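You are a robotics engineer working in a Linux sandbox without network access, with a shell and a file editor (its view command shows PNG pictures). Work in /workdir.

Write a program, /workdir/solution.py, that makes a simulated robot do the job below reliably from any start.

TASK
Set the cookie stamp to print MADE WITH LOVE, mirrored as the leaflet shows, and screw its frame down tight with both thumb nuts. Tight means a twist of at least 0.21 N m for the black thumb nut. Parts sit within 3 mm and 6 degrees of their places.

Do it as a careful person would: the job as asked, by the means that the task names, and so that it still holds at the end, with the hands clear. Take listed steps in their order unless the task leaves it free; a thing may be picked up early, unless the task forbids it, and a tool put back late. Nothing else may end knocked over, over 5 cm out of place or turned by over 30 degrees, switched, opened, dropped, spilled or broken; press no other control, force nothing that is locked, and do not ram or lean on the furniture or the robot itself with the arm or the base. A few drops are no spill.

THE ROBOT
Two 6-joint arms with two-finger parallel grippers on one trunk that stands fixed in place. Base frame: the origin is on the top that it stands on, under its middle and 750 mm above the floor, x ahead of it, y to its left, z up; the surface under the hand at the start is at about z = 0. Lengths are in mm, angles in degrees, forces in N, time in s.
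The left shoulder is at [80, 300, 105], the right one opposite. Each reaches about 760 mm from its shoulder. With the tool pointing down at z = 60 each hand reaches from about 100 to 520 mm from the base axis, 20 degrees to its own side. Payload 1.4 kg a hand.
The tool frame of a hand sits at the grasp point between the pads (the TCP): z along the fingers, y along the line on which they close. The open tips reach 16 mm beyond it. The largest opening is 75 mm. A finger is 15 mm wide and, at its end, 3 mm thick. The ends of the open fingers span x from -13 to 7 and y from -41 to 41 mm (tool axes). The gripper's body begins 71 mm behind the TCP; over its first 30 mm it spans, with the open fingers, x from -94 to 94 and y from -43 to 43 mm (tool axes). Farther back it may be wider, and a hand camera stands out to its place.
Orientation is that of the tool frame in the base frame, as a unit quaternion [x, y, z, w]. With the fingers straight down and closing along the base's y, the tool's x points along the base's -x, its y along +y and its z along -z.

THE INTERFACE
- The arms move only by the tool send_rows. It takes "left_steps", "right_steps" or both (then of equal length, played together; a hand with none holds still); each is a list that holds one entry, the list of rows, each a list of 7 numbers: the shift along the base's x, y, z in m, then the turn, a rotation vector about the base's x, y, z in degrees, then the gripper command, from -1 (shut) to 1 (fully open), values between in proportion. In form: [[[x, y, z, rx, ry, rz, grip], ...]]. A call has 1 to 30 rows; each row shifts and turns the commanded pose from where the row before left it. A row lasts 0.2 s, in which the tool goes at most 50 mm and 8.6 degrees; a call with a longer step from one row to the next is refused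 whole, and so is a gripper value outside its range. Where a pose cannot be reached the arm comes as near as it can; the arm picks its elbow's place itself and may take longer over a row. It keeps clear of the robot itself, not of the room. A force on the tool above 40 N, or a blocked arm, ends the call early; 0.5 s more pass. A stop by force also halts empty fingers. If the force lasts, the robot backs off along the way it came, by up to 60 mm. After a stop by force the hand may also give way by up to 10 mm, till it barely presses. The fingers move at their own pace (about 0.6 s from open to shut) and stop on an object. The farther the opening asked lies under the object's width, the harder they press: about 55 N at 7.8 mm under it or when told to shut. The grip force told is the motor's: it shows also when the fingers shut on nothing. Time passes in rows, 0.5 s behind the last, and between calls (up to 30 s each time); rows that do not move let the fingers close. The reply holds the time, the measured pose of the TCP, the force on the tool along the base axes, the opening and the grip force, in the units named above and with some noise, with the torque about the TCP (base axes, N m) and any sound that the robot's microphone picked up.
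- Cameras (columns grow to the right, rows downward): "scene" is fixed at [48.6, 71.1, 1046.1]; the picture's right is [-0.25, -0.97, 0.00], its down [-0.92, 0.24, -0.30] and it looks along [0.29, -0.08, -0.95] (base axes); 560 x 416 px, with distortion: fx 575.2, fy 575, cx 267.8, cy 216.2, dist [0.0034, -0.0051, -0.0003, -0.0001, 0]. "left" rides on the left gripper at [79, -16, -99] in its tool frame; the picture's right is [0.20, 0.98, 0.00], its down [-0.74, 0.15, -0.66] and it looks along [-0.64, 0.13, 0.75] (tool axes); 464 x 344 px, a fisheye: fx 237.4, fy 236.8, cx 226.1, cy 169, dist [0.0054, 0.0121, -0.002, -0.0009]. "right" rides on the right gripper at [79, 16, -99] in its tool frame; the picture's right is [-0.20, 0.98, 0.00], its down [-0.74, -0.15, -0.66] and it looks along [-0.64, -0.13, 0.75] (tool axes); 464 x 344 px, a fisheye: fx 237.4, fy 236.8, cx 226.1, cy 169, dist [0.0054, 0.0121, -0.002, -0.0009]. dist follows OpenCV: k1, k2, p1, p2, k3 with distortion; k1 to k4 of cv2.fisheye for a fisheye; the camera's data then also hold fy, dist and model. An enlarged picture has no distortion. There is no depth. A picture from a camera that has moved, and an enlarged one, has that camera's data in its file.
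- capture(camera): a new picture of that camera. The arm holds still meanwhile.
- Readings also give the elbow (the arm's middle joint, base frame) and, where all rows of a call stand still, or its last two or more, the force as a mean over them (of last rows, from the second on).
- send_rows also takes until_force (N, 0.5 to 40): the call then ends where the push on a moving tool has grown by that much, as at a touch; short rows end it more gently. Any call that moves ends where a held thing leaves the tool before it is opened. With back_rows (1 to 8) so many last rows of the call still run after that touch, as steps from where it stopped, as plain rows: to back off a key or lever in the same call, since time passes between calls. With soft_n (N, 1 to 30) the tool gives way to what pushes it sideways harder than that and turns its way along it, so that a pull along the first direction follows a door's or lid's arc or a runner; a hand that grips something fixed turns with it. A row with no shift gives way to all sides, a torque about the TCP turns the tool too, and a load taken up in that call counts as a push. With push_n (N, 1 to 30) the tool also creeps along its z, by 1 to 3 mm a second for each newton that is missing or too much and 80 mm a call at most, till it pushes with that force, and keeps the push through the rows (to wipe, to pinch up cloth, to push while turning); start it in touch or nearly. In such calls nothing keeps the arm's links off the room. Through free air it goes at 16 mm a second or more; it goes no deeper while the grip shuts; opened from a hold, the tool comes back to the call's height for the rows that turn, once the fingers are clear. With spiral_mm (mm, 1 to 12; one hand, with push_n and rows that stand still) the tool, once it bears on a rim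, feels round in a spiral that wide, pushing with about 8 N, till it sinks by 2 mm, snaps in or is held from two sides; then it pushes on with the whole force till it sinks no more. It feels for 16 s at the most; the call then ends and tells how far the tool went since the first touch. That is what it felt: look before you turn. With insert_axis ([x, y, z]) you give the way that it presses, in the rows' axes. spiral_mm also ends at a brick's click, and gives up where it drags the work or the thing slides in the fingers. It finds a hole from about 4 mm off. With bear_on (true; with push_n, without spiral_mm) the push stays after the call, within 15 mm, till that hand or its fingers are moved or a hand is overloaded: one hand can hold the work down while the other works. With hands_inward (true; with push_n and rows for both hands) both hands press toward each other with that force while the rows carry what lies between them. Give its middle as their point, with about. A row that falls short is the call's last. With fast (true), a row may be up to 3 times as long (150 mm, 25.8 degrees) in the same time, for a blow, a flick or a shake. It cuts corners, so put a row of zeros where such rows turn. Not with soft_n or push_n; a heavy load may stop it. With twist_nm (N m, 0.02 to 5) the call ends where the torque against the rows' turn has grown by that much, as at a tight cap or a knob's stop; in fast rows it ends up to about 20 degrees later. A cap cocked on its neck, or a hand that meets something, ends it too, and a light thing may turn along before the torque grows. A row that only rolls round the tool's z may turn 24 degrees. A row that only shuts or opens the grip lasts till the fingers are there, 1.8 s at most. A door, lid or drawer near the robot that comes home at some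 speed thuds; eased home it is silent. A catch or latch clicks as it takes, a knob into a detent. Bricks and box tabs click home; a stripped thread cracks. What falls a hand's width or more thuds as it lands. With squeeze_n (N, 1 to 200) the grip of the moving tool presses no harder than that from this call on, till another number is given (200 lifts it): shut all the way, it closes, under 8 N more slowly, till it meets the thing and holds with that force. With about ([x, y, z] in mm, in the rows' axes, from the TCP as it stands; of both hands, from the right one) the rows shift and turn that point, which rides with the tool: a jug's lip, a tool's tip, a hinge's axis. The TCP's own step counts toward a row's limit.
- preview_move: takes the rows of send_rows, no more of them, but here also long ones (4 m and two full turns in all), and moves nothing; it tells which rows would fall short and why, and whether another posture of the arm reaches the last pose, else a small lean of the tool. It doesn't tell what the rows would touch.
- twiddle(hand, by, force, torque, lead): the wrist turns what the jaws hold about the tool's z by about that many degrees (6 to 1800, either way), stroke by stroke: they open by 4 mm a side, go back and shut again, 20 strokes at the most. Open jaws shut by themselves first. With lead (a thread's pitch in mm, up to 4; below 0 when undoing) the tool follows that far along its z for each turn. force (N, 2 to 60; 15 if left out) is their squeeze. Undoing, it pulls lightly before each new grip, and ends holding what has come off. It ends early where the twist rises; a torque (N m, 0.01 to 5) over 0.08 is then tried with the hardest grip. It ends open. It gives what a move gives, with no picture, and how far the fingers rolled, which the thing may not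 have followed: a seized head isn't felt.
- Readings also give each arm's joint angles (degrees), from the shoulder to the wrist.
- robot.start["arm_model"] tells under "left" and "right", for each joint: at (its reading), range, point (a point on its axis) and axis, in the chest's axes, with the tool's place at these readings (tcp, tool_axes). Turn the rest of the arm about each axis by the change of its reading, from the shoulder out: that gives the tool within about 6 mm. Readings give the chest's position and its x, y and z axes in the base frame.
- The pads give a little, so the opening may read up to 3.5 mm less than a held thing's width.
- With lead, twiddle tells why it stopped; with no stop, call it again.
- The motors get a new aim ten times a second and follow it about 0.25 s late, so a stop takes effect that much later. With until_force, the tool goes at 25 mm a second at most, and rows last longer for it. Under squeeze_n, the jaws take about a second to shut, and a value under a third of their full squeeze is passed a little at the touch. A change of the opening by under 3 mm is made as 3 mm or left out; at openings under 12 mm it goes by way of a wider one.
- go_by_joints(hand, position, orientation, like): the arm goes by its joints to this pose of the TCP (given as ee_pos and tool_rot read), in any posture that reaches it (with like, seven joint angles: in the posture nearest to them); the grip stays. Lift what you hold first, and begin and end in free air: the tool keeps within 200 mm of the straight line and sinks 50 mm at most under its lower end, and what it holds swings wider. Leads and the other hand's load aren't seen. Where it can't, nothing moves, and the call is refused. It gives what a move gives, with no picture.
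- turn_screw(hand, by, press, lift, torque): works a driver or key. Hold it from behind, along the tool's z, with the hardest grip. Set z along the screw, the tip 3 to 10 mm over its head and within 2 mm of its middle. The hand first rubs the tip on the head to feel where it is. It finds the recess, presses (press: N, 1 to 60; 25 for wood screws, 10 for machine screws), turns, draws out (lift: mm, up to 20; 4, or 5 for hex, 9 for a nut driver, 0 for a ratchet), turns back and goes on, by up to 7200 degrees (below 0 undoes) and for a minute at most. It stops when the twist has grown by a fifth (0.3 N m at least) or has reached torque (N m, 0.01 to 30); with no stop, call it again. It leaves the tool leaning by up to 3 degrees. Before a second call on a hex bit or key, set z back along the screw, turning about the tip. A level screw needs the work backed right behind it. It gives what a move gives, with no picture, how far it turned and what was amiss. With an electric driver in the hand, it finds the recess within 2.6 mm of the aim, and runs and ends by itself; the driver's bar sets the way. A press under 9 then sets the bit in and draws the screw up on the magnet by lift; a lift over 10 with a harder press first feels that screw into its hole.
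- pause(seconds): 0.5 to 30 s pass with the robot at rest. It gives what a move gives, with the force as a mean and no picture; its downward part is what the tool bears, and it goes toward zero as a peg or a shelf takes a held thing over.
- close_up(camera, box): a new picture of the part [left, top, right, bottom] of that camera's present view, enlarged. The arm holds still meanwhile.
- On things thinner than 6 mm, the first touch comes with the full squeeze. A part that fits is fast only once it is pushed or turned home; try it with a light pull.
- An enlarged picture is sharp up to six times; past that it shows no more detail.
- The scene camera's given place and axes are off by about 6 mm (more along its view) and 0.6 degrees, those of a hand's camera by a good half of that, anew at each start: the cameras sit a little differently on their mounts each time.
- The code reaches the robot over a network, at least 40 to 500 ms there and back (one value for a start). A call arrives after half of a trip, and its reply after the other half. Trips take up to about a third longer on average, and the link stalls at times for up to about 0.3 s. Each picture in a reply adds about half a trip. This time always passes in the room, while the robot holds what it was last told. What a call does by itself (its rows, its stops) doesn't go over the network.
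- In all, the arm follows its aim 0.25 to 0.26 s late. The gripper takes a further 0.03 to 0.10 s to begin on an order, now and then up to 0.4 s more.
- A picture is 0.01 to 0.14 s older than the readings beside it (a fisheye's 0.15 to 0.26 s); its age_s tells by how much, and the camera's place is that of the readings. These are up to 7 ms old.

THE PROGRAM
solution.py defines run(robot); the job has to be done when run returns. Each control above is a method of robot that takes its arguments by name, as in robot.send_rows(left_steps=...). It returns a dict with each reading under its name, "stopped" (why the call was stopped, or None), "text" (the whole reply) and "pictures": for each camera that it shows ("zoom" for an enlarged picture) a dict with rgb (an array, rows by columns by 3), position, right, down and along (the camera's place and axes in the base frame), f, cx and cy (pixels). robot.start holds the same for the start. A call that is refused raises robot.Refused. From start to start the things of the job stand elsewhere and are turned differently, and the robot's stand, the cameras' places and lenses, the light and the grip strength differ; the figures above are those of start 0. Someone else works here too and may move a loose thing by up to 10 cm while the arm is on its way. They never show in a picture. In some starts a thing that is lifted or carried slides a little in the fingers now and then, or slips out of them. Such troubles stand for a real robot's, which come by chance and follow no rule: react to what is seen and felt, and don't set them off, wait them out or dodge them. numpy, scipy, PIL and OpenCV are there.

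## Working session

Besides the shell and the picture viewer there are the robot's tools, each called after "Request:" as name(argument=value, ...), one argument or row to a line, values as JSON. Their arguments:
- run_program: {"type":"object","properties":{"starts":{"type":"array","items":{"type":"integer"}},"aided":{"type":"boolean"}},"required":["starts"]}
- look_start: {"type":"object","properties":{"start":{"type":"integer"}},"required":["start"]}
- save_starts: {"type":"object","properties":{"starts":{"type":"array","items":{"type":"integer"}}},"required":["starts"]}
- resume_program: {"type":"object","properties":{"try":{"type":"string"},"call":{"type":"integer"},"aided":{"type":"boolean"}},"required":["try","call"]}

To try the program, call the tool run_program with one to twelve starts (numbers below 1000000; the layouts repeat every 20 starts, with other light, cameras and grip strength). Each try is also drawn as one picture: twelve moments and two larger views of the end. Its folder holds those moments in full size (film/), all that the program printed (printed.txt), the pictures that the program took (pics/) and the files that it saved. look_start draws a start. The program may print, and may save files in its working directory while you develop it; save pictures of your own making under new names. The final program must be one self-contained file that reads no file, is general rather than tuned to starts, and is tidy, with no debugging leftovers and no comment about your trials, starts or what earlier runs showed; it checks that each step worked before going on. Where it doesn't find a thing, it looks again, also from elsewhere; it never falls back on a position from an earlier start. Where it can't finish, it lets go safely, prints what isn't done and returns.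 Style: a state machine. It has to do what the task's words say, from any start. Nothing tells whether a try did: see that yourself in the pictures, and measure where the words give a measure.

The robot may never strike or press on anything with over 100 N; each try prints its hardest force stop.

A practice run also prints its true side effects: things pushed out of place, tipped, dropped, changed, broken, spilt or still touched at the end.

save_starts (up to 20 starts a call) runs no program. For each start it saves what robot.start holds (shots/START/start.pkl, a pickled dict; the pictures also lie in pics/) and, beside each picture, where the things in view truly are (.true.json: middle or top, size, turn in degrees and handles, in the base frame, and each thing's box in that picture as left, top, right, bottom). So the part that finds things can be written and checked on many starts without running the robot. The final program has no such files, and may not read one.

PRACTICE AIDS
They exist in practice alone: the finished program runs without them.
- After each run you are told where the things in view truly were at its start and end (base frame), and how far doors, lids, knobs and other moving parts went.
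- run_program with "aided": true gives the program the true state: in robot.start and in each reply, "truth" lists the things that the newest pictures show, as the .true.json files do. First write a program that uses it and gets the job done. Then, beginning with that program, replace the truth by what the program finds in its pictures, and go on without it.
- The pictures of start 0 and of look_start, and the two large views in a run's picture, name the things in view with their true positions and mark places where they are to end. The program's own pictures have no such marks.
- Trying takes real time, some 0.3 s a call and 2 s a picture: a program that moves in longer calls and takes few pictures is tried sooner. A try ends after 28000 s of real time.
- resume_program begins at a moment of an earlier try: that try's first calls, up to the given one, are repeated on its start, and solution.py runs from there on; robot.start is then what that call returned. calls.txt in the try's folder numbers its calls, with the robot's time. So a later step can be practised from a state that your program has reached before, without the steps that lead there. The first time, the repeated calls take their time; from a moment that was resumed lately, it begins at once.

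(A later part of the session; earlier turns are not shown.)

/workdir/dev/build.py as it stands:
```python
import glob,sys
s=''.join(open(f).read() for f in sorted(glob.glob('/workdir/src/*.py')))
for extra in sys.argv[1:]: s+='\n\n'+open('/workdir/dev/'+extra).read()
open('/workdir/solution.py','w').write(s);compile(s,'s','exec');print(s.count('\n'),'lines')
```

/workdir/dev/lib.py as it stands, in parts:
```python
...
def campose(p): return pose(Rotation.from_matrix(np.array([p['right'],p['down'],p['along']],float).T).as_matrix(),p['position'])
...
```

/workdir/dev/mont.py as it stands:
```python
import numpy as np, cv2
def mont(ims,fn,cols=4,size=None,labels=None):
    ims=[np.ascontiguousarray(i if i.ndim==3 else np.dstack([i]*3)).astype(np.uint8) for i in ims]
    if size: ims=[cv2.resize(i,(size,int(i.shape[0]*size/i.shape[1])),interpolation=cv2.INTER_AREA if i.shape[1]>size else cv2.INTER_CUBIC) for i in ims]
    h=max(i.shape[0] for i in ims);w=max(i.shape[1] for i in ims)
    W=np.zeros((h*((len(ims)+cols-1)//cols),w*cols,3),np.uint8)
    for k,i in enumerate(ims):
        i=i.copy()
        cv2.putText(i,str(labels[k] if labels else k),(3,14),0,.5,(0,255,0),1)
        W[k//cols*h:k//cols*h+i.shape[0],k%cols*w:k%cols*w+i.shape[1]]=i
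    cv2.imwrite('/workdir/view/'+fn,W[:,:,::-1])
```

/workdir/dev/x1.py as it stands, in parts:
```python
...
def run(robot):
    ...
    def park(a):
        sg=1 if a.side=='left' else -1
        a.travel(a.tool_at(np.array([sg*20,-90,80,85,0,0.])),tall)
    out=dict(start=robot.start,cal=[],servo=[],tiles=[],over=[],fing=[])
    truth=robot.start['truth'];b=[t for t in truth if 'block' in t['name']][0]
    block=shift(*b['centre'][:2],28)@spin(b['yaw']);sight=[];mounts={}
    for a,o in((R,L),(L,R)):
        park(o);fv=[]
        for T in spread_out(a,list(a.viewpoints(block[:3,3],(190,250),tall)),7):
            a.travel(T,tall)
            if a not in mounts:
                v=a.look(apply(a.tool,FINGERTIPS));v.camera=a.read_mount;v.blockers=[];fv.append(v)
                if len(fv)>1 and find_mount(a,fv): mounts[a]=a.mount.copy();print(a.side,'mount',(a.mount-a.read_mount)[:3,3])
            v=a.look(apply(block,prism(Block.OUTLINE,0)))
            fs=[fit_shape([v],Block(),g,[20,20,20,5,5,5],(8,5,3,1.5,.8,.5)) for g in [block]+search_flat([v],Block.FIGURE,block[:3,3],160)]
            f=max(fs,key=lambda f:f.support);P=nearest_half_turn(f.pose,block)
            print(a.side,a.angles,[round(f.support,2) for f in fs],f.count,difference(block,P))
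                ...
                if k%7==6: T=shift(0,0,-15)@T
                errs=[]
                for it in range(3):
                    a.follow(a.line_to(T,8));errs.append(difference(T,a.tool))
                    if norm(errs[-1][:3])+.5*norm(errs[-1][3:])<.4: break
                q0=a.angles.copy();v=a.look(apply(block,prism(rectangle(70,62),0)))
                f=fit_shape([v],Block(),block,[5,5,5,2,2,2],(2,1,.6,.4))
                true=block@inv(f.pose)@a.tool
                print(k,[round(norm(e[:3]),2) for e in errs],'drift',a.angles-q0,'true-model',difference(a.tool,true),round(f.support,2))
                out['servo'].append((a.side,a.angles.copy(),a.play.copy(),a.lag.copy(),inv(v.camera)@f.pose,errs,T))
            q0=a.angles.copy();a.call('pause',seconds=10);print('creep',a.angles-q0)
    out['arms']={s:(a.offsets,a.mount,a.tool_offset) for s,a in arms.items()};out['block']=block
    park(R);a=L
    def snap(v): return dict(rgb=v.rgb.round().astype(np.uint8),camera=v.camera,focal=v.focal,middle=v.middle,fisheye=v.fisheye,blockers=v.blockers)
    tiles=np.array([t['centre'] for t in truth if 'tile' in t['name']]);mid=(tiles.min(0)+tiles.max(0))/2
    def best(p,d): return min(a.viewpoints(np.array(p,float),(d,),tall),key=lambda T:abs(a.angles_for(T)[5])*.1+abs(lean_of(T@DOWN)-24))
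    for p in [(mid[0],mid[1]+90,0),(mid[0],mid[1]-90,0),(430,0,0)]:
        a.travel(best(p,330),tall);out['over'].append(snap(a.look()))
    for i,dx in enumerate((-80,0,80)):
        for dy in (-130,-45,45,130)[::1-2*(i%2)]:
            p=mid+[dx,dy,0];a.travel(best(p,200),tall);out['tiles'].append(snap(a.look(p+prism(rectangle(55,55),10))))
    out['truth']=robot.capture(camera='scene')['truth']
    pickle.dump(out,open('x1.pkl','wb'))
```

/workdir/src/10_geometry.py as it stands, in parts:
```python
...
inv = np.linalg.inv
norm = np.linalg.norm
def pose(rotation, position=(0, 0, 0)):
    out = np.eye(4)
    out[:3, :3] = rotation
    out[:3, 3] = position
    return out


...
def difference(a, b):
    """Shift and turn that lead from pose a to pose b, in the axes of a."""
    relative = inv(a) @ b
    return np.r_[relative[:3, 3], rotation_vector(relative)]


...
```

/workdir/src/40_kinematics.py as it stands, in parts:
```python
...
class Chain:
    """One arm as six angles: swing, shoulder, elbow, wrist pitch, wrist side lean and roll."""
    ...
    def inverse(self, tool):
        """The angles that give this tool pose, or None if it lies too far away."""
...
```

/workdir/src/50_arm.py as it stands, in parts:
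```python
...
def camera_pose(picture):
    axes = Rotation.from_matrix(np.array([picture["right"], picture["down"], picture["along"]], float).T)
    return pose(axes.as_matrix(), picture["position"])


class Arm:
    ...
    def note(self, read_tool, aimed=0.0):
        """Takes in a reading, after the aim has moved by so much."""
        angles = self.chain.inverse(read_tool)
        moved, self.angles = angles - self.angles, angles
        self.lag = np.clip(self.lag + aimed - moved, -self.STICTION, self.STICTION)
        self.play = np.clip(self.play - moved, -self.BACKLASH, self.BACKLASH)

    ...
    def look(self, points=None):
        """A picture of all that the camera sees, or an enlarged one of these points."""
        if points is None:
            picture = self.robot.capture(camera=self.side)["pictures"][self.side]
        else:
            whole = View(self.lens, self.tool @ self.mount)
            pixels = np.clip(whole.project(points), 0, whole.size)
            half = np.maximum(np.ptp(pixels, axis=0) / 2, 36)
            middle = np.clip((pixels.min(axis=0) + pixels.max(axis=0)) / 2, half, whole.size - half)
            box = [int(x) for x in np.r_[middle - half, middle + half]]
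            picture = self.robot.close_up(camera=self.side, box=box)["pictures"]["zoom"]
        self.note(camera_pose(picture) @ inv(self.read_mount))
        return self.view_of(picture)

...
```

Request:
run_program(
  starts=[0,6,8],
  aided=true,
)

```text
start 0: the program ran to its end; ended at 278 s after 185 calls; force stops 0; side effects: none; picture: runs/007_start0/film.png
truly, at the start (base frame, mm): cookie stamp block middle [303.0, -115.0, 22.0], turned -80.0 degrees; letter m tile middle [292.0, 234.0, 16.0], turned 45.0 degrees; letter a tile middle [402.0, 35.0, 12.0], turned -114.0 degrees; letter d tile middle [380.0, 302.0, 16.0], turned 39.0 degrees; letter e tile middle [243.0, 278.0, 12.0], turned -104.0 degrees; letter m tile middle [356.0, 181.0, 16.0], turned 70.0 degrees; letter i tile middle [471.0, 60.0, 8.0], turned -96.0 degrees; letter t tile middle [280.0, 291.0, 16.0], turned -119.0 degrees; letter h tile middle [243.0, 154.0, 12.0], turned 169.0 degrees; letter l tile middle [410.0, 165.0, 16.0], turned -123.0 degrees; letter o tile middle [271.0, 190.0, 16.0], turned 89.0 degrees; letter v tile middle [339.0, 137.0, 16.0], turned 129.0 degrees; letter e tile middle [447.0, 263.0, 12.0], turned -88.0 degrees; fluted stamp frame middle [382.0, -365.0, 21.0], turned -90.0 degrees; black thumb nut middle [273.0, -378.0, 18.0], turned 142.0 degrees; black thumb nut middle [265.0, -436.0, 18.0], turned -105.0 degrees
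truly, at the end (base frame, mm): cookie stamp block middle [303.0, -115.0, 22.0], turned -80.0 degrees; letter m tile middle [292.0, 234.0, 16.0], turned 45.0 degrees; letter a tile middle [402.0, 35.0, 12.0], turned -114.0 degrees; letter d tile middle [380.0, 302.0, 16.0], turned 39.0 degrees; letter e tile middle [243.0, 278.0, 12.0], turned -104.0 degrees; letter m tile middle [356.0, 181.0, 16.0], turned 70.0 degrees; letter i tile middle [471.0, 60.0, 8.0], turned -96.0 degrees; letter t tile middle [280.0, 291.0, 16.0], turned -119.0 degrees; letter h tile middle [243.0, 154.0, 12.0], turned 169.0 degrees; letter l tile middle [410.0, 165.0, 16.0], turned -123.0 degrees; letter o tile middle [271.0, 190.0, 16.0], turned 89.0 degrees; letter v tile middle [339.0, 137.0, 16.0], turned 129.0 degrees; letter e tile middle [447.0, 263.0, 12.0], turned -88.0 degrees; fluted stamp frame middle [382.0, -365.0, 21.0], turned -90.0 degrees; black thumb nut middle [273.0, -378.0, 18.0], turned 142.0 degrees; black thumb nut middle [265.0, -436.0, 18.0], turned -105.0 degrees
76)] drift [ 0.03 -0.05  0.05 -0.01  0.06 -0.01] true-model [-0.82 -0.02 -0.01  0.13 -0.07 -0.05] 1.0
13 [np.float64(2.74), np.float64(1.05), np.float64(0.94)] drift [ 0.01 -0.14  0.18 -0.03  0.04 -0.01] true-model [-0.2   0.24 -0.43  0.16 -0.03 -0.16] 1.0
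creep [-0.06  0.15 -0.26 -0.01 -0.07  0.06]
0 [np.float64(1.83), np.float64(2.07), np.float64(1.56)] drift [ 0.05 -0.27  0.36 -0.06  0.06 -0.04] true-model [-0.19 -0.19  0.05  0.08  0.09  0.04] 1.0
1 [np.float64(0.78), np.float64(2.96), np.float64(0.8)] drift [ 0.13 -0.39  0.48 -0.16 -0.02 -0.02] true-model [-1.45 -0.56 -0.21  0.26  0.02 -0.16] 1.0
2 [np.float64(2.2), np.float64(1.7), np.float64(2.25)] drift [ 0.12 -0.36  0.43 -0.09  0.   -0.02] true-model [-1.51 -0.56 -0.06  0.26  0.03 -0.23] 1.0
3 [np.float64(0.42), np.float64(1.73), np.float64(0.99)] drift [ 0.09 -0.32  0.4  -0.1   0.01 -0.17] true-model [-0.72 -0.3  -0.23  0.24  0.08 -0.1 ] 1.0
4 [np.float64(2.09), np.float64(1.1), np.float64(2.25)] drift [ 0.08 -0.35  0.37 -0.02  0.07 -0.09] true-model [-0.97 -0.17  0.06  0.05  0.11 -0.1 ] 1.0
5 [np.float64(2.87), np.float64(0.82), np.float64(0.55)] drift [-0.   -0.32  0.38 -0.08  0.07  0.05] true-model [-0.91  0.12  0.16  0.01  0.1  -0.11] 1.0
6 [np.float64(2.0), np.float64(2.11), np.float64(1.12)] drift [ 0.08 -0.27  0.34 -0.08  0.03 -0.13] true-model [ 0.01  0.47  0.27 -0.07  0.13  0.03] 1.0
7 [np.float64(3.14), np.float64(2.15), np.float64(1.23)] drift [ 0.12 -0.32  0.3   0.07  0.04 -0.06] true-model [-1.02  0.06  0.15  0.03  0.14 -0.21] 1.0
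8 [np.float64(1.18), np.float64(2.29), np.float64(1.11)] drift [ 0.05 -0.35  0.37 -0.09  0.1  -0.05] true-model [-0.84  0.47  0.4  -0.07  0.15 -0.09] 1.0
9 [np.float64(1.69), np.float64(2.92), np.float64(1.53)] drift [ 0.1  -0.31  0.31 -0.02  0.02 -0.1 ] true-model [-0.2   0.08  0.06  0.03  0.14  0.07] 1.0
10 [np.float64(1.33), np.float64(0.88), np.float64(2.42)] drift [ 0.14 -0.23  0.31  0.01 -0.06 -0.12] true-model [-1.02  0.18 -0.48  0.13  0.11 -0.16] 1.0
11 [np.float64(1.46), np.float64(1.31), np.float64(0.41)] drift [ 0.11 -0.29  0.31 -0.02  0.06 -0.18] true-model [-0.82  0.4   0.49 -0.06  0.17 -0.07] 1.0
12 [np.float64(2.46), np.float64(3.05), np.float64(1.59)] drift [ 0.16 -0.26  0.31  0.02 -0.02 -0.18] true-model [-0.31 -0.17 -0.01  0.06  0.15 -0.02] 1.0
13 [np.float64(2.27), np.float64(1.02), np.float64(0.62)] drift [ 0.11 -0.32  0.4  -0.1   0.05 -0.07] true-model [ 0.39 -0.03 -0.17  0.07  0.09  0.08] 1.0
creep [-0.06  0.39 -0.6   0.09 -0.13  0.17]

start 6: the program ran to its end; ended at 231 s after 128 calls; force stops 0; side effects: none; picture: runs/007_start6/film.png
truly, at the start (base frame, mm): cookie stamp block middle [423.0, -56.0, 22.0], turned -99.0 degrees; letter m tile middle [338.0, 324.0, 16.0], turned -154.0 degrees; letter a tile middle [293.0, 297.0, 12.0], turned -135.0 degrees; letter d tile middle [523.0, 242.0, 8.0], turned 94.0 degrees; letter e tile middle [496.0, 349.0, 12.0], turned -131.0 degrees; letter m tile middle [455.0, 316.0, 16.0], turned -88.0 degrees; letter i tile middle [395.0, 235.0, 16.0], turned -90.0 degrees; letter t tile middle [432.0, 253.0, 16.0], turned 82.0 degrees; letter h tile middle [380.0, 196.0, 16.0], turned -78.0 degrees; letter l tile middle [490.0, 93.0, 12.0], turned -107.0 degrees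; letter o tile middle [334.0, 153.0, 16.0], turned -142.0 degrees; letter v tile middle [334.0, 194.0, 16.0], turned -113.0 degrees; letter e tile middle [363.0, 384.0, 12.0], turned 88.0 degrees; fluted stamp frame middle [499.0, -344.0, 21.0], turned -3.0 degrees; black thumb nut middle [327.0, -231.0, 18.0], turned -10.0 degrees; black thumb nut middle [294.0, -319.0, 12.0], turned -51.0 degrees
truly, at the end (base frame, mm): cookie stamp block middle [423.0, -56.0, 22.0], turned -99.0 degrees; letter m tile middle [338.0, 324.0, 16.0], turned -154.0 degrees; letter a tile middle [293.0, 297.0, 12.0], turned -135.0 degrees; letter d tile middle [523.0, 242.0, 8.0], turned 94.0 degrees; letter e tile middle [496.0, 349.0, 12.0], turned -131.0 degrees; letter m tile middle [455.0, 316.0, 16.0], turned -88.0 degrees; letter i tile middle [395.0, 235.0, 16.0], turned -90.0 degrees; letter t tile middle [432.0, 253.0, 16.0], turned 82.0 degrees; letter h tile middle [380.0, 196.0, 16.0], turned -78.0 degrees; letter l tile middle [490.0, 93.0, 12.0], turned -107.0 degrees; letter o tile middle [334.0, 153.0, 16.0], turned -142.0 degrees; letter v tile middle [334.0, 194.0, 16.0], turned -113.0 degrees; letter e tile middle [363.0, 384.0, 12.0], turned 88.0 degrees; fluted stamp frame middle [499.0, -344.0, 21.0], turned -3.0 degrees; black thumb nut middle [327.0, -231.0, 18.0], turned -10.0 degrees; black thumb nut middle [294.0, -319.0, 12.0], turned -51.0 degrees
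6  28.  ] -98.50466825257222 {'name': 'cookie stamp block', 'centre': [423.0, -56.0, 22.0], 'size': [220.0, 125.0, 44.0], 'yaw': -99.0, 'tilt': 0, 'foot_top_z': [0.0, 44.0]}
rms [0.58 0.69 0.49 0.18 0.17 0.16]
['stopped', 'text', '3.95 times; it has an f, cx and cy of its own', 'truth', 'pictures']
0 [np.float64(1.74), np.float64(2.55), np.float64(2.02)] drift [-0.02  0.37 -0.68  0.24 -0.04 -0.03] true-model [ 0.2  -0.94  1.53  0.27  0.27  0.27] 1.0
1 [np.float64(1.14), np.float64(2.66), np.float64(1.1)] drift [-0.03  0.28 -0.56  0.19 -0.08  0.17] true-model [-0.34 -0.33  0.71  0.23  0.24  0.19] 1.0
2 [np.float64(2.61), np.float64(1.85), np.float64(1.85)] drift [-0.07  0.36 -0.66  0.24  0.01  0.04] true-model [ 0.86 -0.89  0.72  0.32  0.27  0.39] 1.0
3 [np.float64(2.64), np.float64(1.08), np.float64(0.65)] drift [ 0.    0.35 -0.59  0.17 -0.07  0.03] true-model [-0.09 -0.8   0.49  0.32  0.23  0.15] 1.0
4 [np.float64(1.89), np.float64(1.55), np.float64(1.15)] drift [-0.05  0.39 -0.7   0.26 -0.01  0.06] true-model [-0.52 -0.28  1.32  0.1   0.3   0.18] 1.0
5 [np.float64(3.52), np.float64(4.23), np.float64(2.79)] drift [ 0.01  0.3  -0.53  0.12 -0.01 -0.05] true-model [-0.3  -0.54  0.83  0.3   0.24  0.16] 1.0
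6 [np.float64(3.86), np.float64(2.85), np.float64(3.14)] drift [-0.02  0.15 -0.31  0.04 -0.07  0.11] true-model [ 0.36 -0.29  1.55  0.07  0.25  0.18] 1.0
7 [np.float64(1.41), np.float64(1.77), np.float64(2.4)] drift [ 0.02  0.31 -0.6   0.19 -0.09 -0.11] true-model [ 0.36 -0.41  0.7   0.23  0.27  0.33] 1.0
8 [np.float64(4.51), np.float64(2.36), np.float64(1.92)] drift [-0.    0.36 -0.63  0.23 -0.09  0.02] true-model [-0.55 -0.88  1.35  0.29  0.31  0.12] 1.0
9 [np.float64(1.43), np.float64(1.07), np.float64(2.2)] drift [-0.03  0.14 -0.27 -0.06 -0.06  0.03] true-model [-0.49 -0.62  0.66  0.3   0.25  0.2 ] 1.0
10 [np.float64(3.72), np.float64(2.62), np.float64(2.27)] drift [-0.07  0.38 -0.7   0.26  0.03  0.07] true-model [-0.35 -0.83  0.53  0.34  0.16  0.13] 1.0
11 [np.float64(5.88), np.float64(4.65), np.float64(0.65)] drift [-0.04  0.3  -0.52  0.13 -0.03  0.03] true-model [ 0.33 -0.16  1.44 -0.01  0.27  0.21] 1.0
12 [np.float64(3.53), np.float64(0.81), np.float64(0.38)] drift [-0.02  0.29 -0.48  0.13 -0.02 -0.01] true-model [-0.28 -0.6   0.68  0.25  0.25  0.11] 1.0
13 [np.float64(2.32), np.float64(1.55), np.float64(2.7)] drift [-0.05  0.24 -0.39  0.07 -0.06 -0.05] true-model [-0.62 -0.51  0.53  0.23  0.08  0.1 ] 1.0
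creep [-0.07 -0.23  0.32 -0.11  0.1   0.02]

start 8: the program ran to its end; ended at 347 s after 187 calls; force stops 0; side effects: none; picture: runs/007_start8/film.png
truly, at the start (base frame, mm): cookie stamp block middle [311.0, 5.0, 22.0], turned -166.0 degrees; letter m tile middle [497.0, 244.0, 12.0], turned -150.0 degrees; letter a tile middle [345.0, 334.0, 16.0], turned -90.0 degrees; letter d tile middle [515.0, 322.0, 9.0], turned 173.0 degrees; letter e tile middle [343.0, 401.0, 16.0], turned 25.0 degrees; letter m tile middle [364.0, 108.0, 8.0], turned 173.0 degrees; letter i tile middle [420.0, 137.0, 12.0], turned -179.0 degrees; letter t tile middle [456.0, 279.0, 16.0], turned 140.0 degrees; letter h tile middle [335.0, 228.0, 16.0], turned 48.0 degrees; letter l tile middle [443.0, 386.0, 16.0], turned -22.0 degrees; letter o tile middle [394.0, 298.0, 16.0], turned -134.0 degrees; letter v tile middle [495.0, 157.0, 12.0], turned 31.0 degrees; letter e tile middle [292.0, 350.0, 12.0], turned 70.0 degrees; fluted stamp frame middle [428.0, -285.0, 21.0], turned -96.0 degrees; black thumb nut middle [284.0, -209.0, 8.0], turned -109.0 degrees; black thumb nut middle [339.0, -323.0, 18.0], turned 94.0 degrees
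truly, at the end (base frame, mm): cookie stamp block middle [311.0, 5.0, 22.0], turned -166.0 degrees; letter m tile middle [497.0, 244.0, 12.0], turned -150.0 degrees; letter a tile middle [345.0, 334.0, 16.0], turned -90.0 degrees; letter d tile middle [515.0, 322.0, 9.0], turned 173.0 degrees; letter e tile middle [343.0, 401.0, 16.0], turned 25.0 degrees; letter m tile middle [364.0, 108.0, 8.0], turned 173.0 degrees; letter i tile middle [420.0, 137.0, 12.0], turned -179.0 degrees; letter t tile middle [456.0, 279.0, 16.0], turned 140.0 degrees; letter h tile middle [335.0, 228.0, 16.0], turned 48.0 degrees; letter l tile middle [443.0, 386.0, 16.0], turned -22.0 degrees; letter o tile middle [394.0, 298.0, 16.0], turned -134.0 degrees; letter v tile middle [495.0, 157.0, 12.0], turned 31.0 degrees; letter e tile middle [292.0, 350.0, 12.0], turned 70.0 degrees; fluted stamp frame middle [428.0, -285.0, 21.0], turned -96.0 degrees; black thumb nut middle [284.0, -209.0, 8.0], turned -109.0 degrees; black thumb nut middle [339.0, -323.0, 18.0], turned 94.0 degrees
08)] drift [ 0.07 -0.04  0.1  -0.09  0.04 -0.1 ] true-model [-0.29  0.38  0.02  0.59 -0.04  0.26] 1.0
13 [np.float64(2.5), np.float64(1.09), np.float64(1.49)] drift [ 0.1   0.    0.    0.03  0.01 -0.13] true-model [-0.7  -0.05 -0.16  0.53 -0.1   0.27] 1.0
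creep [-0.14  0.01 -0.01 -0.04 -0.01  0.07]
0 [np.float64(1.8), np.float64(2.02), np.float64(1.03)] drift [ 0.1  -0.18  0.32 -0.19  0.08 -0.14] true-model [ 0.55 -0.47 -0.23  0.05  0.27  0.51] 1.0
1 [np.float64(3.63), np.float64(1.04), np.float64(1.65)] drift [ 0.14 -0.16  0.27 -0.11  0.02 -0.13] true-model [-0.73 -0.75  0.01  0.2   0.27  0.32] 1.0
2 [np.float64(2.51), np.float64(1.32), np.float64(0.9)] drift [ 0.07 -0.21  0.23 -0.11  0.11  0.02] true-model [ 0.41 -0.61  0.69 -0.03  0.37  0.36] 1.0
3 [np.float64(1.37), np.float64(1.27), np.float64(0.73)] drift [ 0.11 -0.13  0.18 -0.12  0.01 -0.12] true-model [-0.32 -0.6   0.85  0.1   0.36  0.36] 1.0
4 [np.float64(2.04), np.float64(1.29), np.float64(1.34)] drift [ 0.12 -0.14  0.21 -0.11 -0.   -0.16] true-model [ 0.05 -0.71 -0.03  0.19  0.28  0.44] 1.0
5 [np.float64(2.9), np.float64(1.27), np.float64(1.35)] drift [ 0.15 -0.13  0.15 -0.1   0.03 -0.12] true-model [ 0.78 -0.23  0.59 -0.05  0.42  0.45] 1.0
6 [np.float64(3.06), np.float64(2.92), np.float64(2.18)] drift [ 0.13 -0.11  0.21 -0.12 -0.03 -0.2 ] true-model [ 0.9  -0.3   0.48 -0.02  0.41  0.56] 1.0
7 [np.float64(3.04), np.float64(2.71), np.float64(2.93)] drift [ 0.13 -0.12  0.19 -0.03 -0.01 -0.09] true-model [-0.87 -0.06  0.45 -0.03  0.35  0.34] 1.0
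8 [np.float64(1.94), np.float64(1.03), np.float64(1.34)] drift [ 0.15 -0.14  0.23 -0.11  0.05 -0.06] true-model [-0.97 -0.04  0.6  -0.02  0.41  0.19] 1.0
9 [np.float64(3.15), np.float64(1.47), np.float64(1.45)] drift [ 0.15 -0.25  0.34 -0.19 -0.03 -0.18] true-model [-1.38 -0.32  0.59  0.02  0.37  0.28] 1.0
10 [np.float64(1.52), np.float64(3.15), np.float64(1.06)] drift [ 0.12 -0.13  0.21 -0.07  0.02 -0.19] true-model [ 0.46 -0.81 -0.16  0.19  0.21  0.61] 1.0
11 [np.float64(2.13), np.float64(2.49), np.float64(2.12)] drift [ 0.11 -0.14  0.23 -0.12  0.06 -0.11] true-model [ 0.6  -0.95  0.08  0.22  0.24  0.5 ] 1.0
12 [np.float64(1.37), np.float64(2.31), np.float64(2.45)] drift [ 0.11 -0.15  0.25 -0.11  0.04 -0.06] true-model [-1.01 -0.11  0.51 -0.07  0.37  0.25] 1.0
13 [np.float64(2.15), np.float64(0.63), np.float64(0.9)] drift [ 0.15 -0.17  0.28 -0.22  0.02 -0.18] true-model [ 0.64 -0.74  0.24  0.15  0.29  0.4 ] 1.0
creep [-0.12  0.16 -0.4   0.11  0.01  0.15]
```

```bash
cd /workdir/dev && head -24 ../runs/007_start0/printed.txt | cut -c1-200; cat > v1.py <<'E'
from lib import *
for n in (0,6,8,3):
  s=pickle.load(open(f'/workdir/shots/{n}/start.pkl','rb'))
  for side in('left','right'):
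    c=Chain(s,side);T=pose(Rotation.from_quat(s[side+'_tool_rot']).as_matrix(),s[side+'_ee_pos'])
    print(n,side,difference(c.start_tool,T),c.wrist,np.array(c.links),c.foot,np.array(c.shoulder),(inv(T)@campose(s['pictures'][side]))[:3,3])
print(s['arm_model']['left'],s['left_joint angles'])
d=pickle.load(open('/workdir/runs/005_start0/left.pkl','rb'));c=Chain(d['start'],'left')
for cmd,r in d['log'][::6]:
    T=pose(Rotation.from_quat(r['left_tool_rot']).as_matrix(),r['left_ee_pos']);j=np.delete(r['left_joint angles'],2)
    print(c.inverse(T),j)
E
python v1.py
```

```text
right [ 19.91 -99.36 104.53  73.11   3.55 -87.85] [1.0, 0.99, 0.99, 0.99] 679 [-3.66 -2.75 -0.18 -2.48 -1.14  0.01]
right mount [-8.04 -1.65  6.31]
right [  -2.79 -151.46  140.29   60.14   28.46  -75.66] [1.0, 1.0, 0.2, 0.75] 802 [  1.35   1.4  -15.13  -3.34   0.13  -0.42]
right [ 37.13 -65.2   63.79  92.16   0.92   0.72] [1.0, 1.0, 0.65, 0.25] 762 [ 8.86 -1.68  0.64 -1.85 -2.04  0.2 ]
right [  37.04 -104.42   93.99   76.4     0.1     0.9 ] [0.66, 1.0, 0.66, 0.24] 898 [ 9.34 -1.1  -7.77 -1.75 -1.68 -0.25]
right [  37.53 -126.54  130.35   38.43    0.14   -0.01] [1.0, 0.28, 0.32, 0.29] 802 [  6.43   3.33 -10.2   -1.8   -1.32  -0.37]
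right [  77.28 -151.7   141.18   58.58  -28.13   76.1 ] [0.74, 1.0, 1.0, 0.17] 783 [13.48 10.1  -9.65 -0.23 -2.93 -0.41]
right [ 54.31 -98.54 105.72  72.61  -3.82  89.83] [0.71, 1.0, 0.71, 1.0] 705 [12.5   3.56 -4.13 -1.13 -2.41 -0.22]
left [-66.46 -60.8   46.61  92.55   1.51 -97.46] [1.0, 1.0, 1.0, 1.0] 823 [-5.3  -4.02  3.42  0.75  1.57 -0.22]
left mount [2.98 0.54 3.37]
left [ -71.31 -103.26  123.22   22.43    9.36  -96.76] [0.93, 0.93, 0.93, 0.24] 786 [-0.31  0.25 -3.88  0.24  1.17  0.74]
left [-69.42 -73.91  84.32  56.51   4.44 -94.84] [0.96, 0.96, 0.96, 0.17] 755 [-1.54 -0.74 -0.24  0.72  1.47  0.24]
left [-58.57 -81.71  80.13  56.19   0.57   0.08] [0.94, 0.94, 0.94, 0.21] 849 [-2.49 -2.09 -3.56  0.51  1.14  0.62]
left [-50.41 -45.48  29.05  93.59  -0.14  62.43] [1.0, 1.0, 1.0, 0.14] 813 [-3.25 -6.03 -2.58  0.72  1.85 -0.08]
left [ -45.01 -101.52  123.4    22.33  -10.85   96.59] [0.99, 0.99, 0.99, 0.22] 936 [ 1.95 -1.89 -9.16  0.02  1.53  0.95]
left [-48.73 -79.66  79.22  67.35  -4.68  96.28] [1.0, 1.0, 1.0, 1.0] 761 [-2.33 -5.39 -6.79  0.55  1.96  0.2 ]
left [ 1.26  0.3   0.28 -1.81 -1.9  -1.07] [-1.01 -1.19 -3.36] [-0.09  0.55  0.07  0.24  0.02  0.12]
right [-0.64  0.05 -0.28 -2.32  1.11  0.68] [ 0.01 -0.14 -2.07] [-0.08  0.08  0.01  0.04  0.03  0.02]
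block [ 315.1 -114.6   28. ] -79.74947402670597 {'name': 'cookie stamp block', 'centre': [303.0, -115.0, 22.0], 'size': [220.0, 125.0, 44.0], 'yaw': -80.0, 'tilt': 0, 'foot_top_z': [0.0, 44.0]}
rms [0.66 0.63 0.55 0.22 0.22 0.15]
['stopped', 'text', '3.95 times; it has an f, cx and cy of its own', 'truth', 'pictures']
0 [np.float64(0.81), np.float64(2.88), np.float64(0.75)] drift [ 0.02 -0.11  0.14 -0.07  0.05  0.02] true-model [-0.24 -0.38 -0.06  0.24  0.07 -0.07] 1.0
1 [np.float64(1.03), np.float64(0.54), np.float64(0.52)] drift [ 0.09 -0.09  0.1  -0.03 -0.01 -0.06] true-model [-0.46 -0.32 -0.29  0.19  0.05 -0.01] 1.0
2 [np.float64(0.25)] drift [ 0.    0.   -0.01  0.06  0.07 -0.06] true-model [-0.92  0.25 -0.08  0.1  -0.19 -0.1 ] 1.0
0 left [-0.    0.1  -0.    0.02 -0.01 -0.02] [ -44.06    0.02 -166.25] [264.06 252.25  74.05] [ 60.1 299.9] [ 20. 105.] [ 78.96 -16.68 -99.49]
0 right [ 0.1   0.2  -0.1   0.03 -0.05 -0.05] [ -44.01   -0.04 -166.29] [264.01 252.25  73.94] [  60.1 -300.1] [ 20. 105.] [ 79.39  15.52 -99.34]
6 left [ 0.1   0.2  -0.    0.06 -0.01  0.08] [ -44.08   -0.08 -166.33] [264.05 252.24  74.  ] [ 60. 300.] [ 20. 105.] [ 78.8  -16.72 -99.54]
6 right [-0.1  -0.1   0.1  -0.02 -0.08 -0.03] [ -44.     -0.01 -166.27] [264.05 252.3   74.06] [  60. -300.] [ 20. 105.] [ 78.55  17.15 -99.5 ]
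8 left [-0.1  -0.   -0.   -0.05  0.07 -0.02] [ -44.04   -0.01 -166.33] [264.03 252.27  73.99] [ 59.9 300. ] [ 20. 105.] [ 79.06 -16.18 -99.36]
8 right [-0.2  -0.    0.1  -0.03 -0.05  0.03] [ -43.93    0.06 -166.26] [263.99 252.3   74.05] [  59.9 -300. ] [ 20. 105.] [ 79.5   16.23 -99.68]
3 left [ 0.1  -0.1  -0.1   0.03  0.05  0.01] [ -44.03    0.06 -166.34] [263.99 252.24  74.  ] [ 60.1 300.1] [ 20.  104.8] [ 78.99 -16.23 -99.61]
3 right [ 0.   -0.1  -0.1   0.01 -0.03  0.02] [ -43.99    0.04 -166.33] [264.   252.21  73.97] [  60.1 -299.9] [ 20.  104.8] [ 78.8   17.33 -99.37]
{'at': [0.52, 24.77, 0.0, 76.09, 79.42, 89.22, 0.86], 'range': [[-148.0, 173.0], [-88.0, 118.0], [0.0, 0.0], [2.0, 175.0], [-88.0, 88.0], [2.0, 178.0], [-118.0, 118.0]], 'point': [[60.0, 300.0, -40.9], [80.0, 299.8, 0.0], [80.0, 299.8, 0.0], [190.6, 298.8, 239.7], [442.5, 296.5, 252.5], [481.7, 296.2, 178.3], [442.0, 296.1, 143.2]], 'axis': [[0.0, 0.0, -1.0], [0.009, 1.0, 0.0], [0.0, 0.0, 0.0], [0.009, 1.0, 0.0], [0.009, 1.0, 0.0], [0.9999, -0.009, -0.005], [0.0051, 0.0136, 0.9999]], 'slides': [False, False, False, False, False, False, False], 'tcp': [397.3, 294.0, 12.4], 'tool_axes': [[-1.0, -0.0061, 0.0052], [-0.0061, 0.9999, -0.0135], [-0.0051, -0.0136, -0.9999]]} [0.5, 24.8, 0.0, 76.1, 79.4, 89.2, 0.9]
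[ -0.51 -65.38  62.39  93.21  -0.69   0.74] [ 0.5 24.6 76.2 79.4 89.3  0.7]
[-29.84 -73.06  77.34  86.71  -0.74  -0.29] [29.9 17.  91.  73.  89.3 -0.2]
[ -35.16  -44.73   38.98   96.54   -0.38 -117.19] [  35.2   45.3   52.7   82.8   89.6 -117.3]
[-36.29 -42.72  38.69  93.76  -0.23 -77.79] [ 36.3  47.3  52.3  80.1  89.7 -77.8]
[-36.46 -41.97  36.05  94.17  -0.1  -65.31] [ 36.5  48.1  49.7  80.4  89.9 -65.4]
```

```bash
cd /workdir/dev && cat > v1.py <<'E'
from lib import *
for run,side in (('005_start0','right'),('005_start8','left')):
  d=pickle.load(open(f'/workdir/runs/{run}/{side}.pkl','rb'));c=Chain(d['start'],side)
  M0=inv(c.start_tool)@campose(d['start']['pictures'][side])
  for e in d['pics'][9:]:
    r=e['r'];T=pose(Rotation.from_quat(r[side+'_tool_rot']).as_matrix(),r[side+'_ee_pos'])
    D=difference(T,campose(e['pic'])@inv(M0));print(e['box'] is None,D,T[:3,:3]@D[:3],c.inverse(T))
E
python v1.py
```

```text
True [-0.12 -0.19  0.1  -0.06  0.05 -0.  ] [ 0.12 -0.19 -0.1 ] [  0.63 -64.79  59.86  95.26   0.69  -0.97]
False [-0.12 -0.09  0.1  -0.06  0.05 -0.  ] [ 0.12 -0.09 -0.1 ] [  0.63 -64.79  59.86  95.26   0.69  -0.97]
False [-0.12 -0.09  0.1  -0.06  0.05 -0.  ] [ 0.12 -0.09 -0.1 ] [  0.63 -64.79  59.86  95.26   0.69  -0.97]
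True [-0.12 -0.08  0.1  -0.06  0.05 -0.  ] [ 0.12 -0.08 -0.1 ] [  0.63 -64.79  59.86  95.26   0.69  -0.97]
False [-0.12 -0.08  0.1  -0.06  0.05 -0.  ] [ 0.12 -0.08 -0.1 ] [  0.63 -64.79  59.86  95.26   0.69  -0.97]
False [-0.12 -0.08  0.1  -0.06  0.05 -0.  ] [ 0.12 -0.08 -0.1 ] [  0.63 -64.79  59.86  95.26   0.69  -0.97]
False [-0.97 -0.34 -0.1   0.09  0.01  0.04] [ 0.38 -0.96  0.09] [ 11.95 -83.85  94.81  79.8    0.71 -61.23]
False [ 0.32  1.06  0.   -0.04 -0.04 -0.01] [-1.07 -0.29  0.02] [ 27.77 -83.76  94.7   79.92   0.46  60.94]
False [ 0.32 -0.06  0.1  -0.06 -0.06 -0.  ] [-0.24 -0.22 -0.1 ] [ 48.65 -71.69  76.31  84.66   0.49 -16.13]
False [-0.9   1.72 -0.06  0.02  0.07  0.04] [-1.16 -1.56  0.09] [ 58.15 -83.41  92.72  81.67   0.4  112.79]
False [-1.08  0.14  0.04  0.01 -0.07  0.05] [ 0.68 -0.85 -0.03] [-27.81 -74.69  78.15  85.97  -0.13 -31.27]
False [-0.21 -0.28 -0.17 -0.02  0.02  0.01] [ 0.15 -0.32  0.18] [-20.93 -68.27  69.56  87.95  -0.15   9.45]
False [ 0.14  0.38  0.11  0.05 -0.03 -0.05] [-0.35  0.2  -0.1 ] [-11.95 -67.75  70.73  88.24  -0.2   50.63]
False [ 0.04  1.06 -0.07 -0.03 -0.01 -0.08] [-1.06 -0.01  0.09] [ -6.7  -78.2   83.34  86.15  -0.13  95.08]
False [-0.02  1.63 -0.05 -0.05 -0.09 -0.07] [-1.53 -0.56  0.08] [ -6.54 -84.11  90.04  85.2   -0.17 117.22]
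False [-1.56  0.54 -0.2   0.08  0.08  0.05] [ 0.37 -1.61  0.2 ] [-37.27 -93.55 106.28  77.2   -0.25 -59.06]
False [-0.34 -0.16  0.12  0.01  0.01 -0.01] [ 0.34 -0.15 -0.12] [-25.88 -91.75 104.2   77.45  -0.2   27.71]
False [ 0.1   1.46 -0.18 -0.06  0.06  0.04] [-1.45 -0.23  0.18] [ -22.05 -102.73  114.03   78.78   -0.21  117.15]
False [-1.57  0.6   0.   -0.01 -0.01  0.05] [-0.19 -1.67  0.  ] [-48.92 -89.07 101.93  77.06  -0.25 -68.15]
False [-0.41 -0.24  0.06  0.05  0.02 -0.02] [ 0.31 -0.36 -0.06] [-38.89 -85.52  97.97  77.44  -0.2   20.  ]
False [ 0.13  0.92 -0.07 -0.02 -0.05 -0.05] [-0.93  0.01  0.07] [-35.13 -96.78 109.25  77.62  -0.33 116.62]
True [ 0.14 -0.02 -0.03  0.07  0.02 -0.03] [-0.13 -0.02  0.03] [ -0.66 -65.2   63.15  92.16  -0.46   0.77]
False [ 0.14 -0.02 -0.03  0.07  0.02 -0.03] [-0.13 -0.02  0.03] [ -0.66 -65.2   63.15  92.16  -0.46   0.77]
False [ 0.14 -0.02 -0.03  0.07  0.02 -0.03] [-0.13 -0.02  0.03] [ -0.66 -65.2   63.15  92.16  -0.46   0.77]
True [-0.07  0.18 -0.03  0.07  0.02 -0.03] [0.07 0.18 0.03] [ -0.69 -65.25  63.22  92.14  -0.46   0.8 ]
False [-0.07  0.18 -0.03  0.07  0.02 -0.03] [0.07 0.18 0.03] [ -0.69 -65.25  63.22  92.14  -0.46   0.8 ]
False [-0.07  0.18 -0.04  0.07  0.01 -0.03] [0.07 0.18 0.03] [ -0.69 -65.25  63.22  92.14  -0.46   0.8 ]
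False [-0.22 -0.44 -0.21  0.05 -0.06 -0.09] [-0.49 -0.08  0.2 ] [  -2.56  -50.1    49.6    90.12   -0.28 -104.27]
False [ 0.09 -0.51  0.4   0.18  0.01 -0.02] [-0.52 -0.07 -0.4 ] [ -2.62 -41.05  36.9   94.76  -0.29 -69.98]
False [ 0.12 -0.3  -0.22 -0.   -0.06 -0.04] [-0.33 -0.02  0.23] [ -2.4  -39.89  36.52  94.05  -0.27 -62.6 ]
False [ 0.31 -0.09 -0.26  0.   -0.04 -0.08] [-0.24  0.21  0.25] [ -2.3  -39.94  36.42  93.52  -0.26 -54.93]
False [-0.15 -0.26 -0.15  0.13 -0.06 -0.05] [-0.28  0.09  0.15] [ -19.65  -77.66   90.52   76.37   -0.54 -117.28]
False [ 0.13 -0.15 -0.14  0.01 -0.09  0.04] [-0.17  0.11  0.14] [-20.5  -70.06  79.53  78.66  -0.23 -62.85]
False [ 0.45 -0.37 -0.06  0.01 -0.01  0.  ] [-0.57 -0.11  0.05] [-15.9  -64.19  71.18  81.41   0.28 -12.6 ]
False [ 0.28 -0.12 -0.12 -0.   -0.08  0.01] [-0.2  -0.23  0.11] [-10.28 -64.33  72.54  82.23   0.43  36.77]
False [ 0.06  0.01  0.08 -0.05 -0.01 -0.05] [-0.02 -0.06 -0.08] [ -7.13 -71.53  82.85  79.52   0.45  88.54]
False [-0.04 -0.24 -0.16  0.06 -0.03 -0.06] [-0.24  0.06  0.16] [   2.28  -82.85   96.8    75.01   -0.19 -117.19]
False [ 0.18 -0.35 -0.14  0.04  0.02  0.05] [-0.4  -0.02  0.13] [  2.35 -78.6   90.74  76.11  -0.03 -63.12]
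False [ 0.21 -0.45 -0.2   0.06 -0.02 -0.  ] [-0.26 -0.42  0.19] [  5.4  -76.05  87.52  77.19   0.5  -11.37]
False [ 0.18  0.01 -0.26 -0.05 -0.02 -0.04] [-0.13 -0.14  0.26] [  9.13 -76.35  89.07  77.5    0.41  39.9 ]
False [ 0.05  0.06 -0.07 -0.07 -0.1  -0.04] [-0.04 -0.07  0.07] [ 10.67 -80.69  94.01  77.14   0.35  93.46]
```

```bash
cd /workdir && python - <<'E'
s=open('src/50_arm.py').read()
s=s.replace("        self.note(camera_pose(picture) @ inv(self.read_mount))\n","")
open('src/50_arm.py','w').write(s)
s=open('dev/x1.py').read()
s=s.replace("(190,250),tall)),7)","(170,210,260),tall)),12)")
s=s[:s.index("    park(R);a=L")]+"    pickle.dump(out,open('x1.pkl','wb'))\n    print('.'*1500)\n"
s=s.replace("round(norm(e[:3]),2)","float(round(norm(e[:3]),2))").replace("'drift',a.angles-q0,","").replace("out['arms']=","out['mounts']={a.side:m for a,m in mounts.items()};out['arms']=")
open('dev/x1.py','w').write(s)
E
python dev/build.py x1.py
```

```text
838 lines
```

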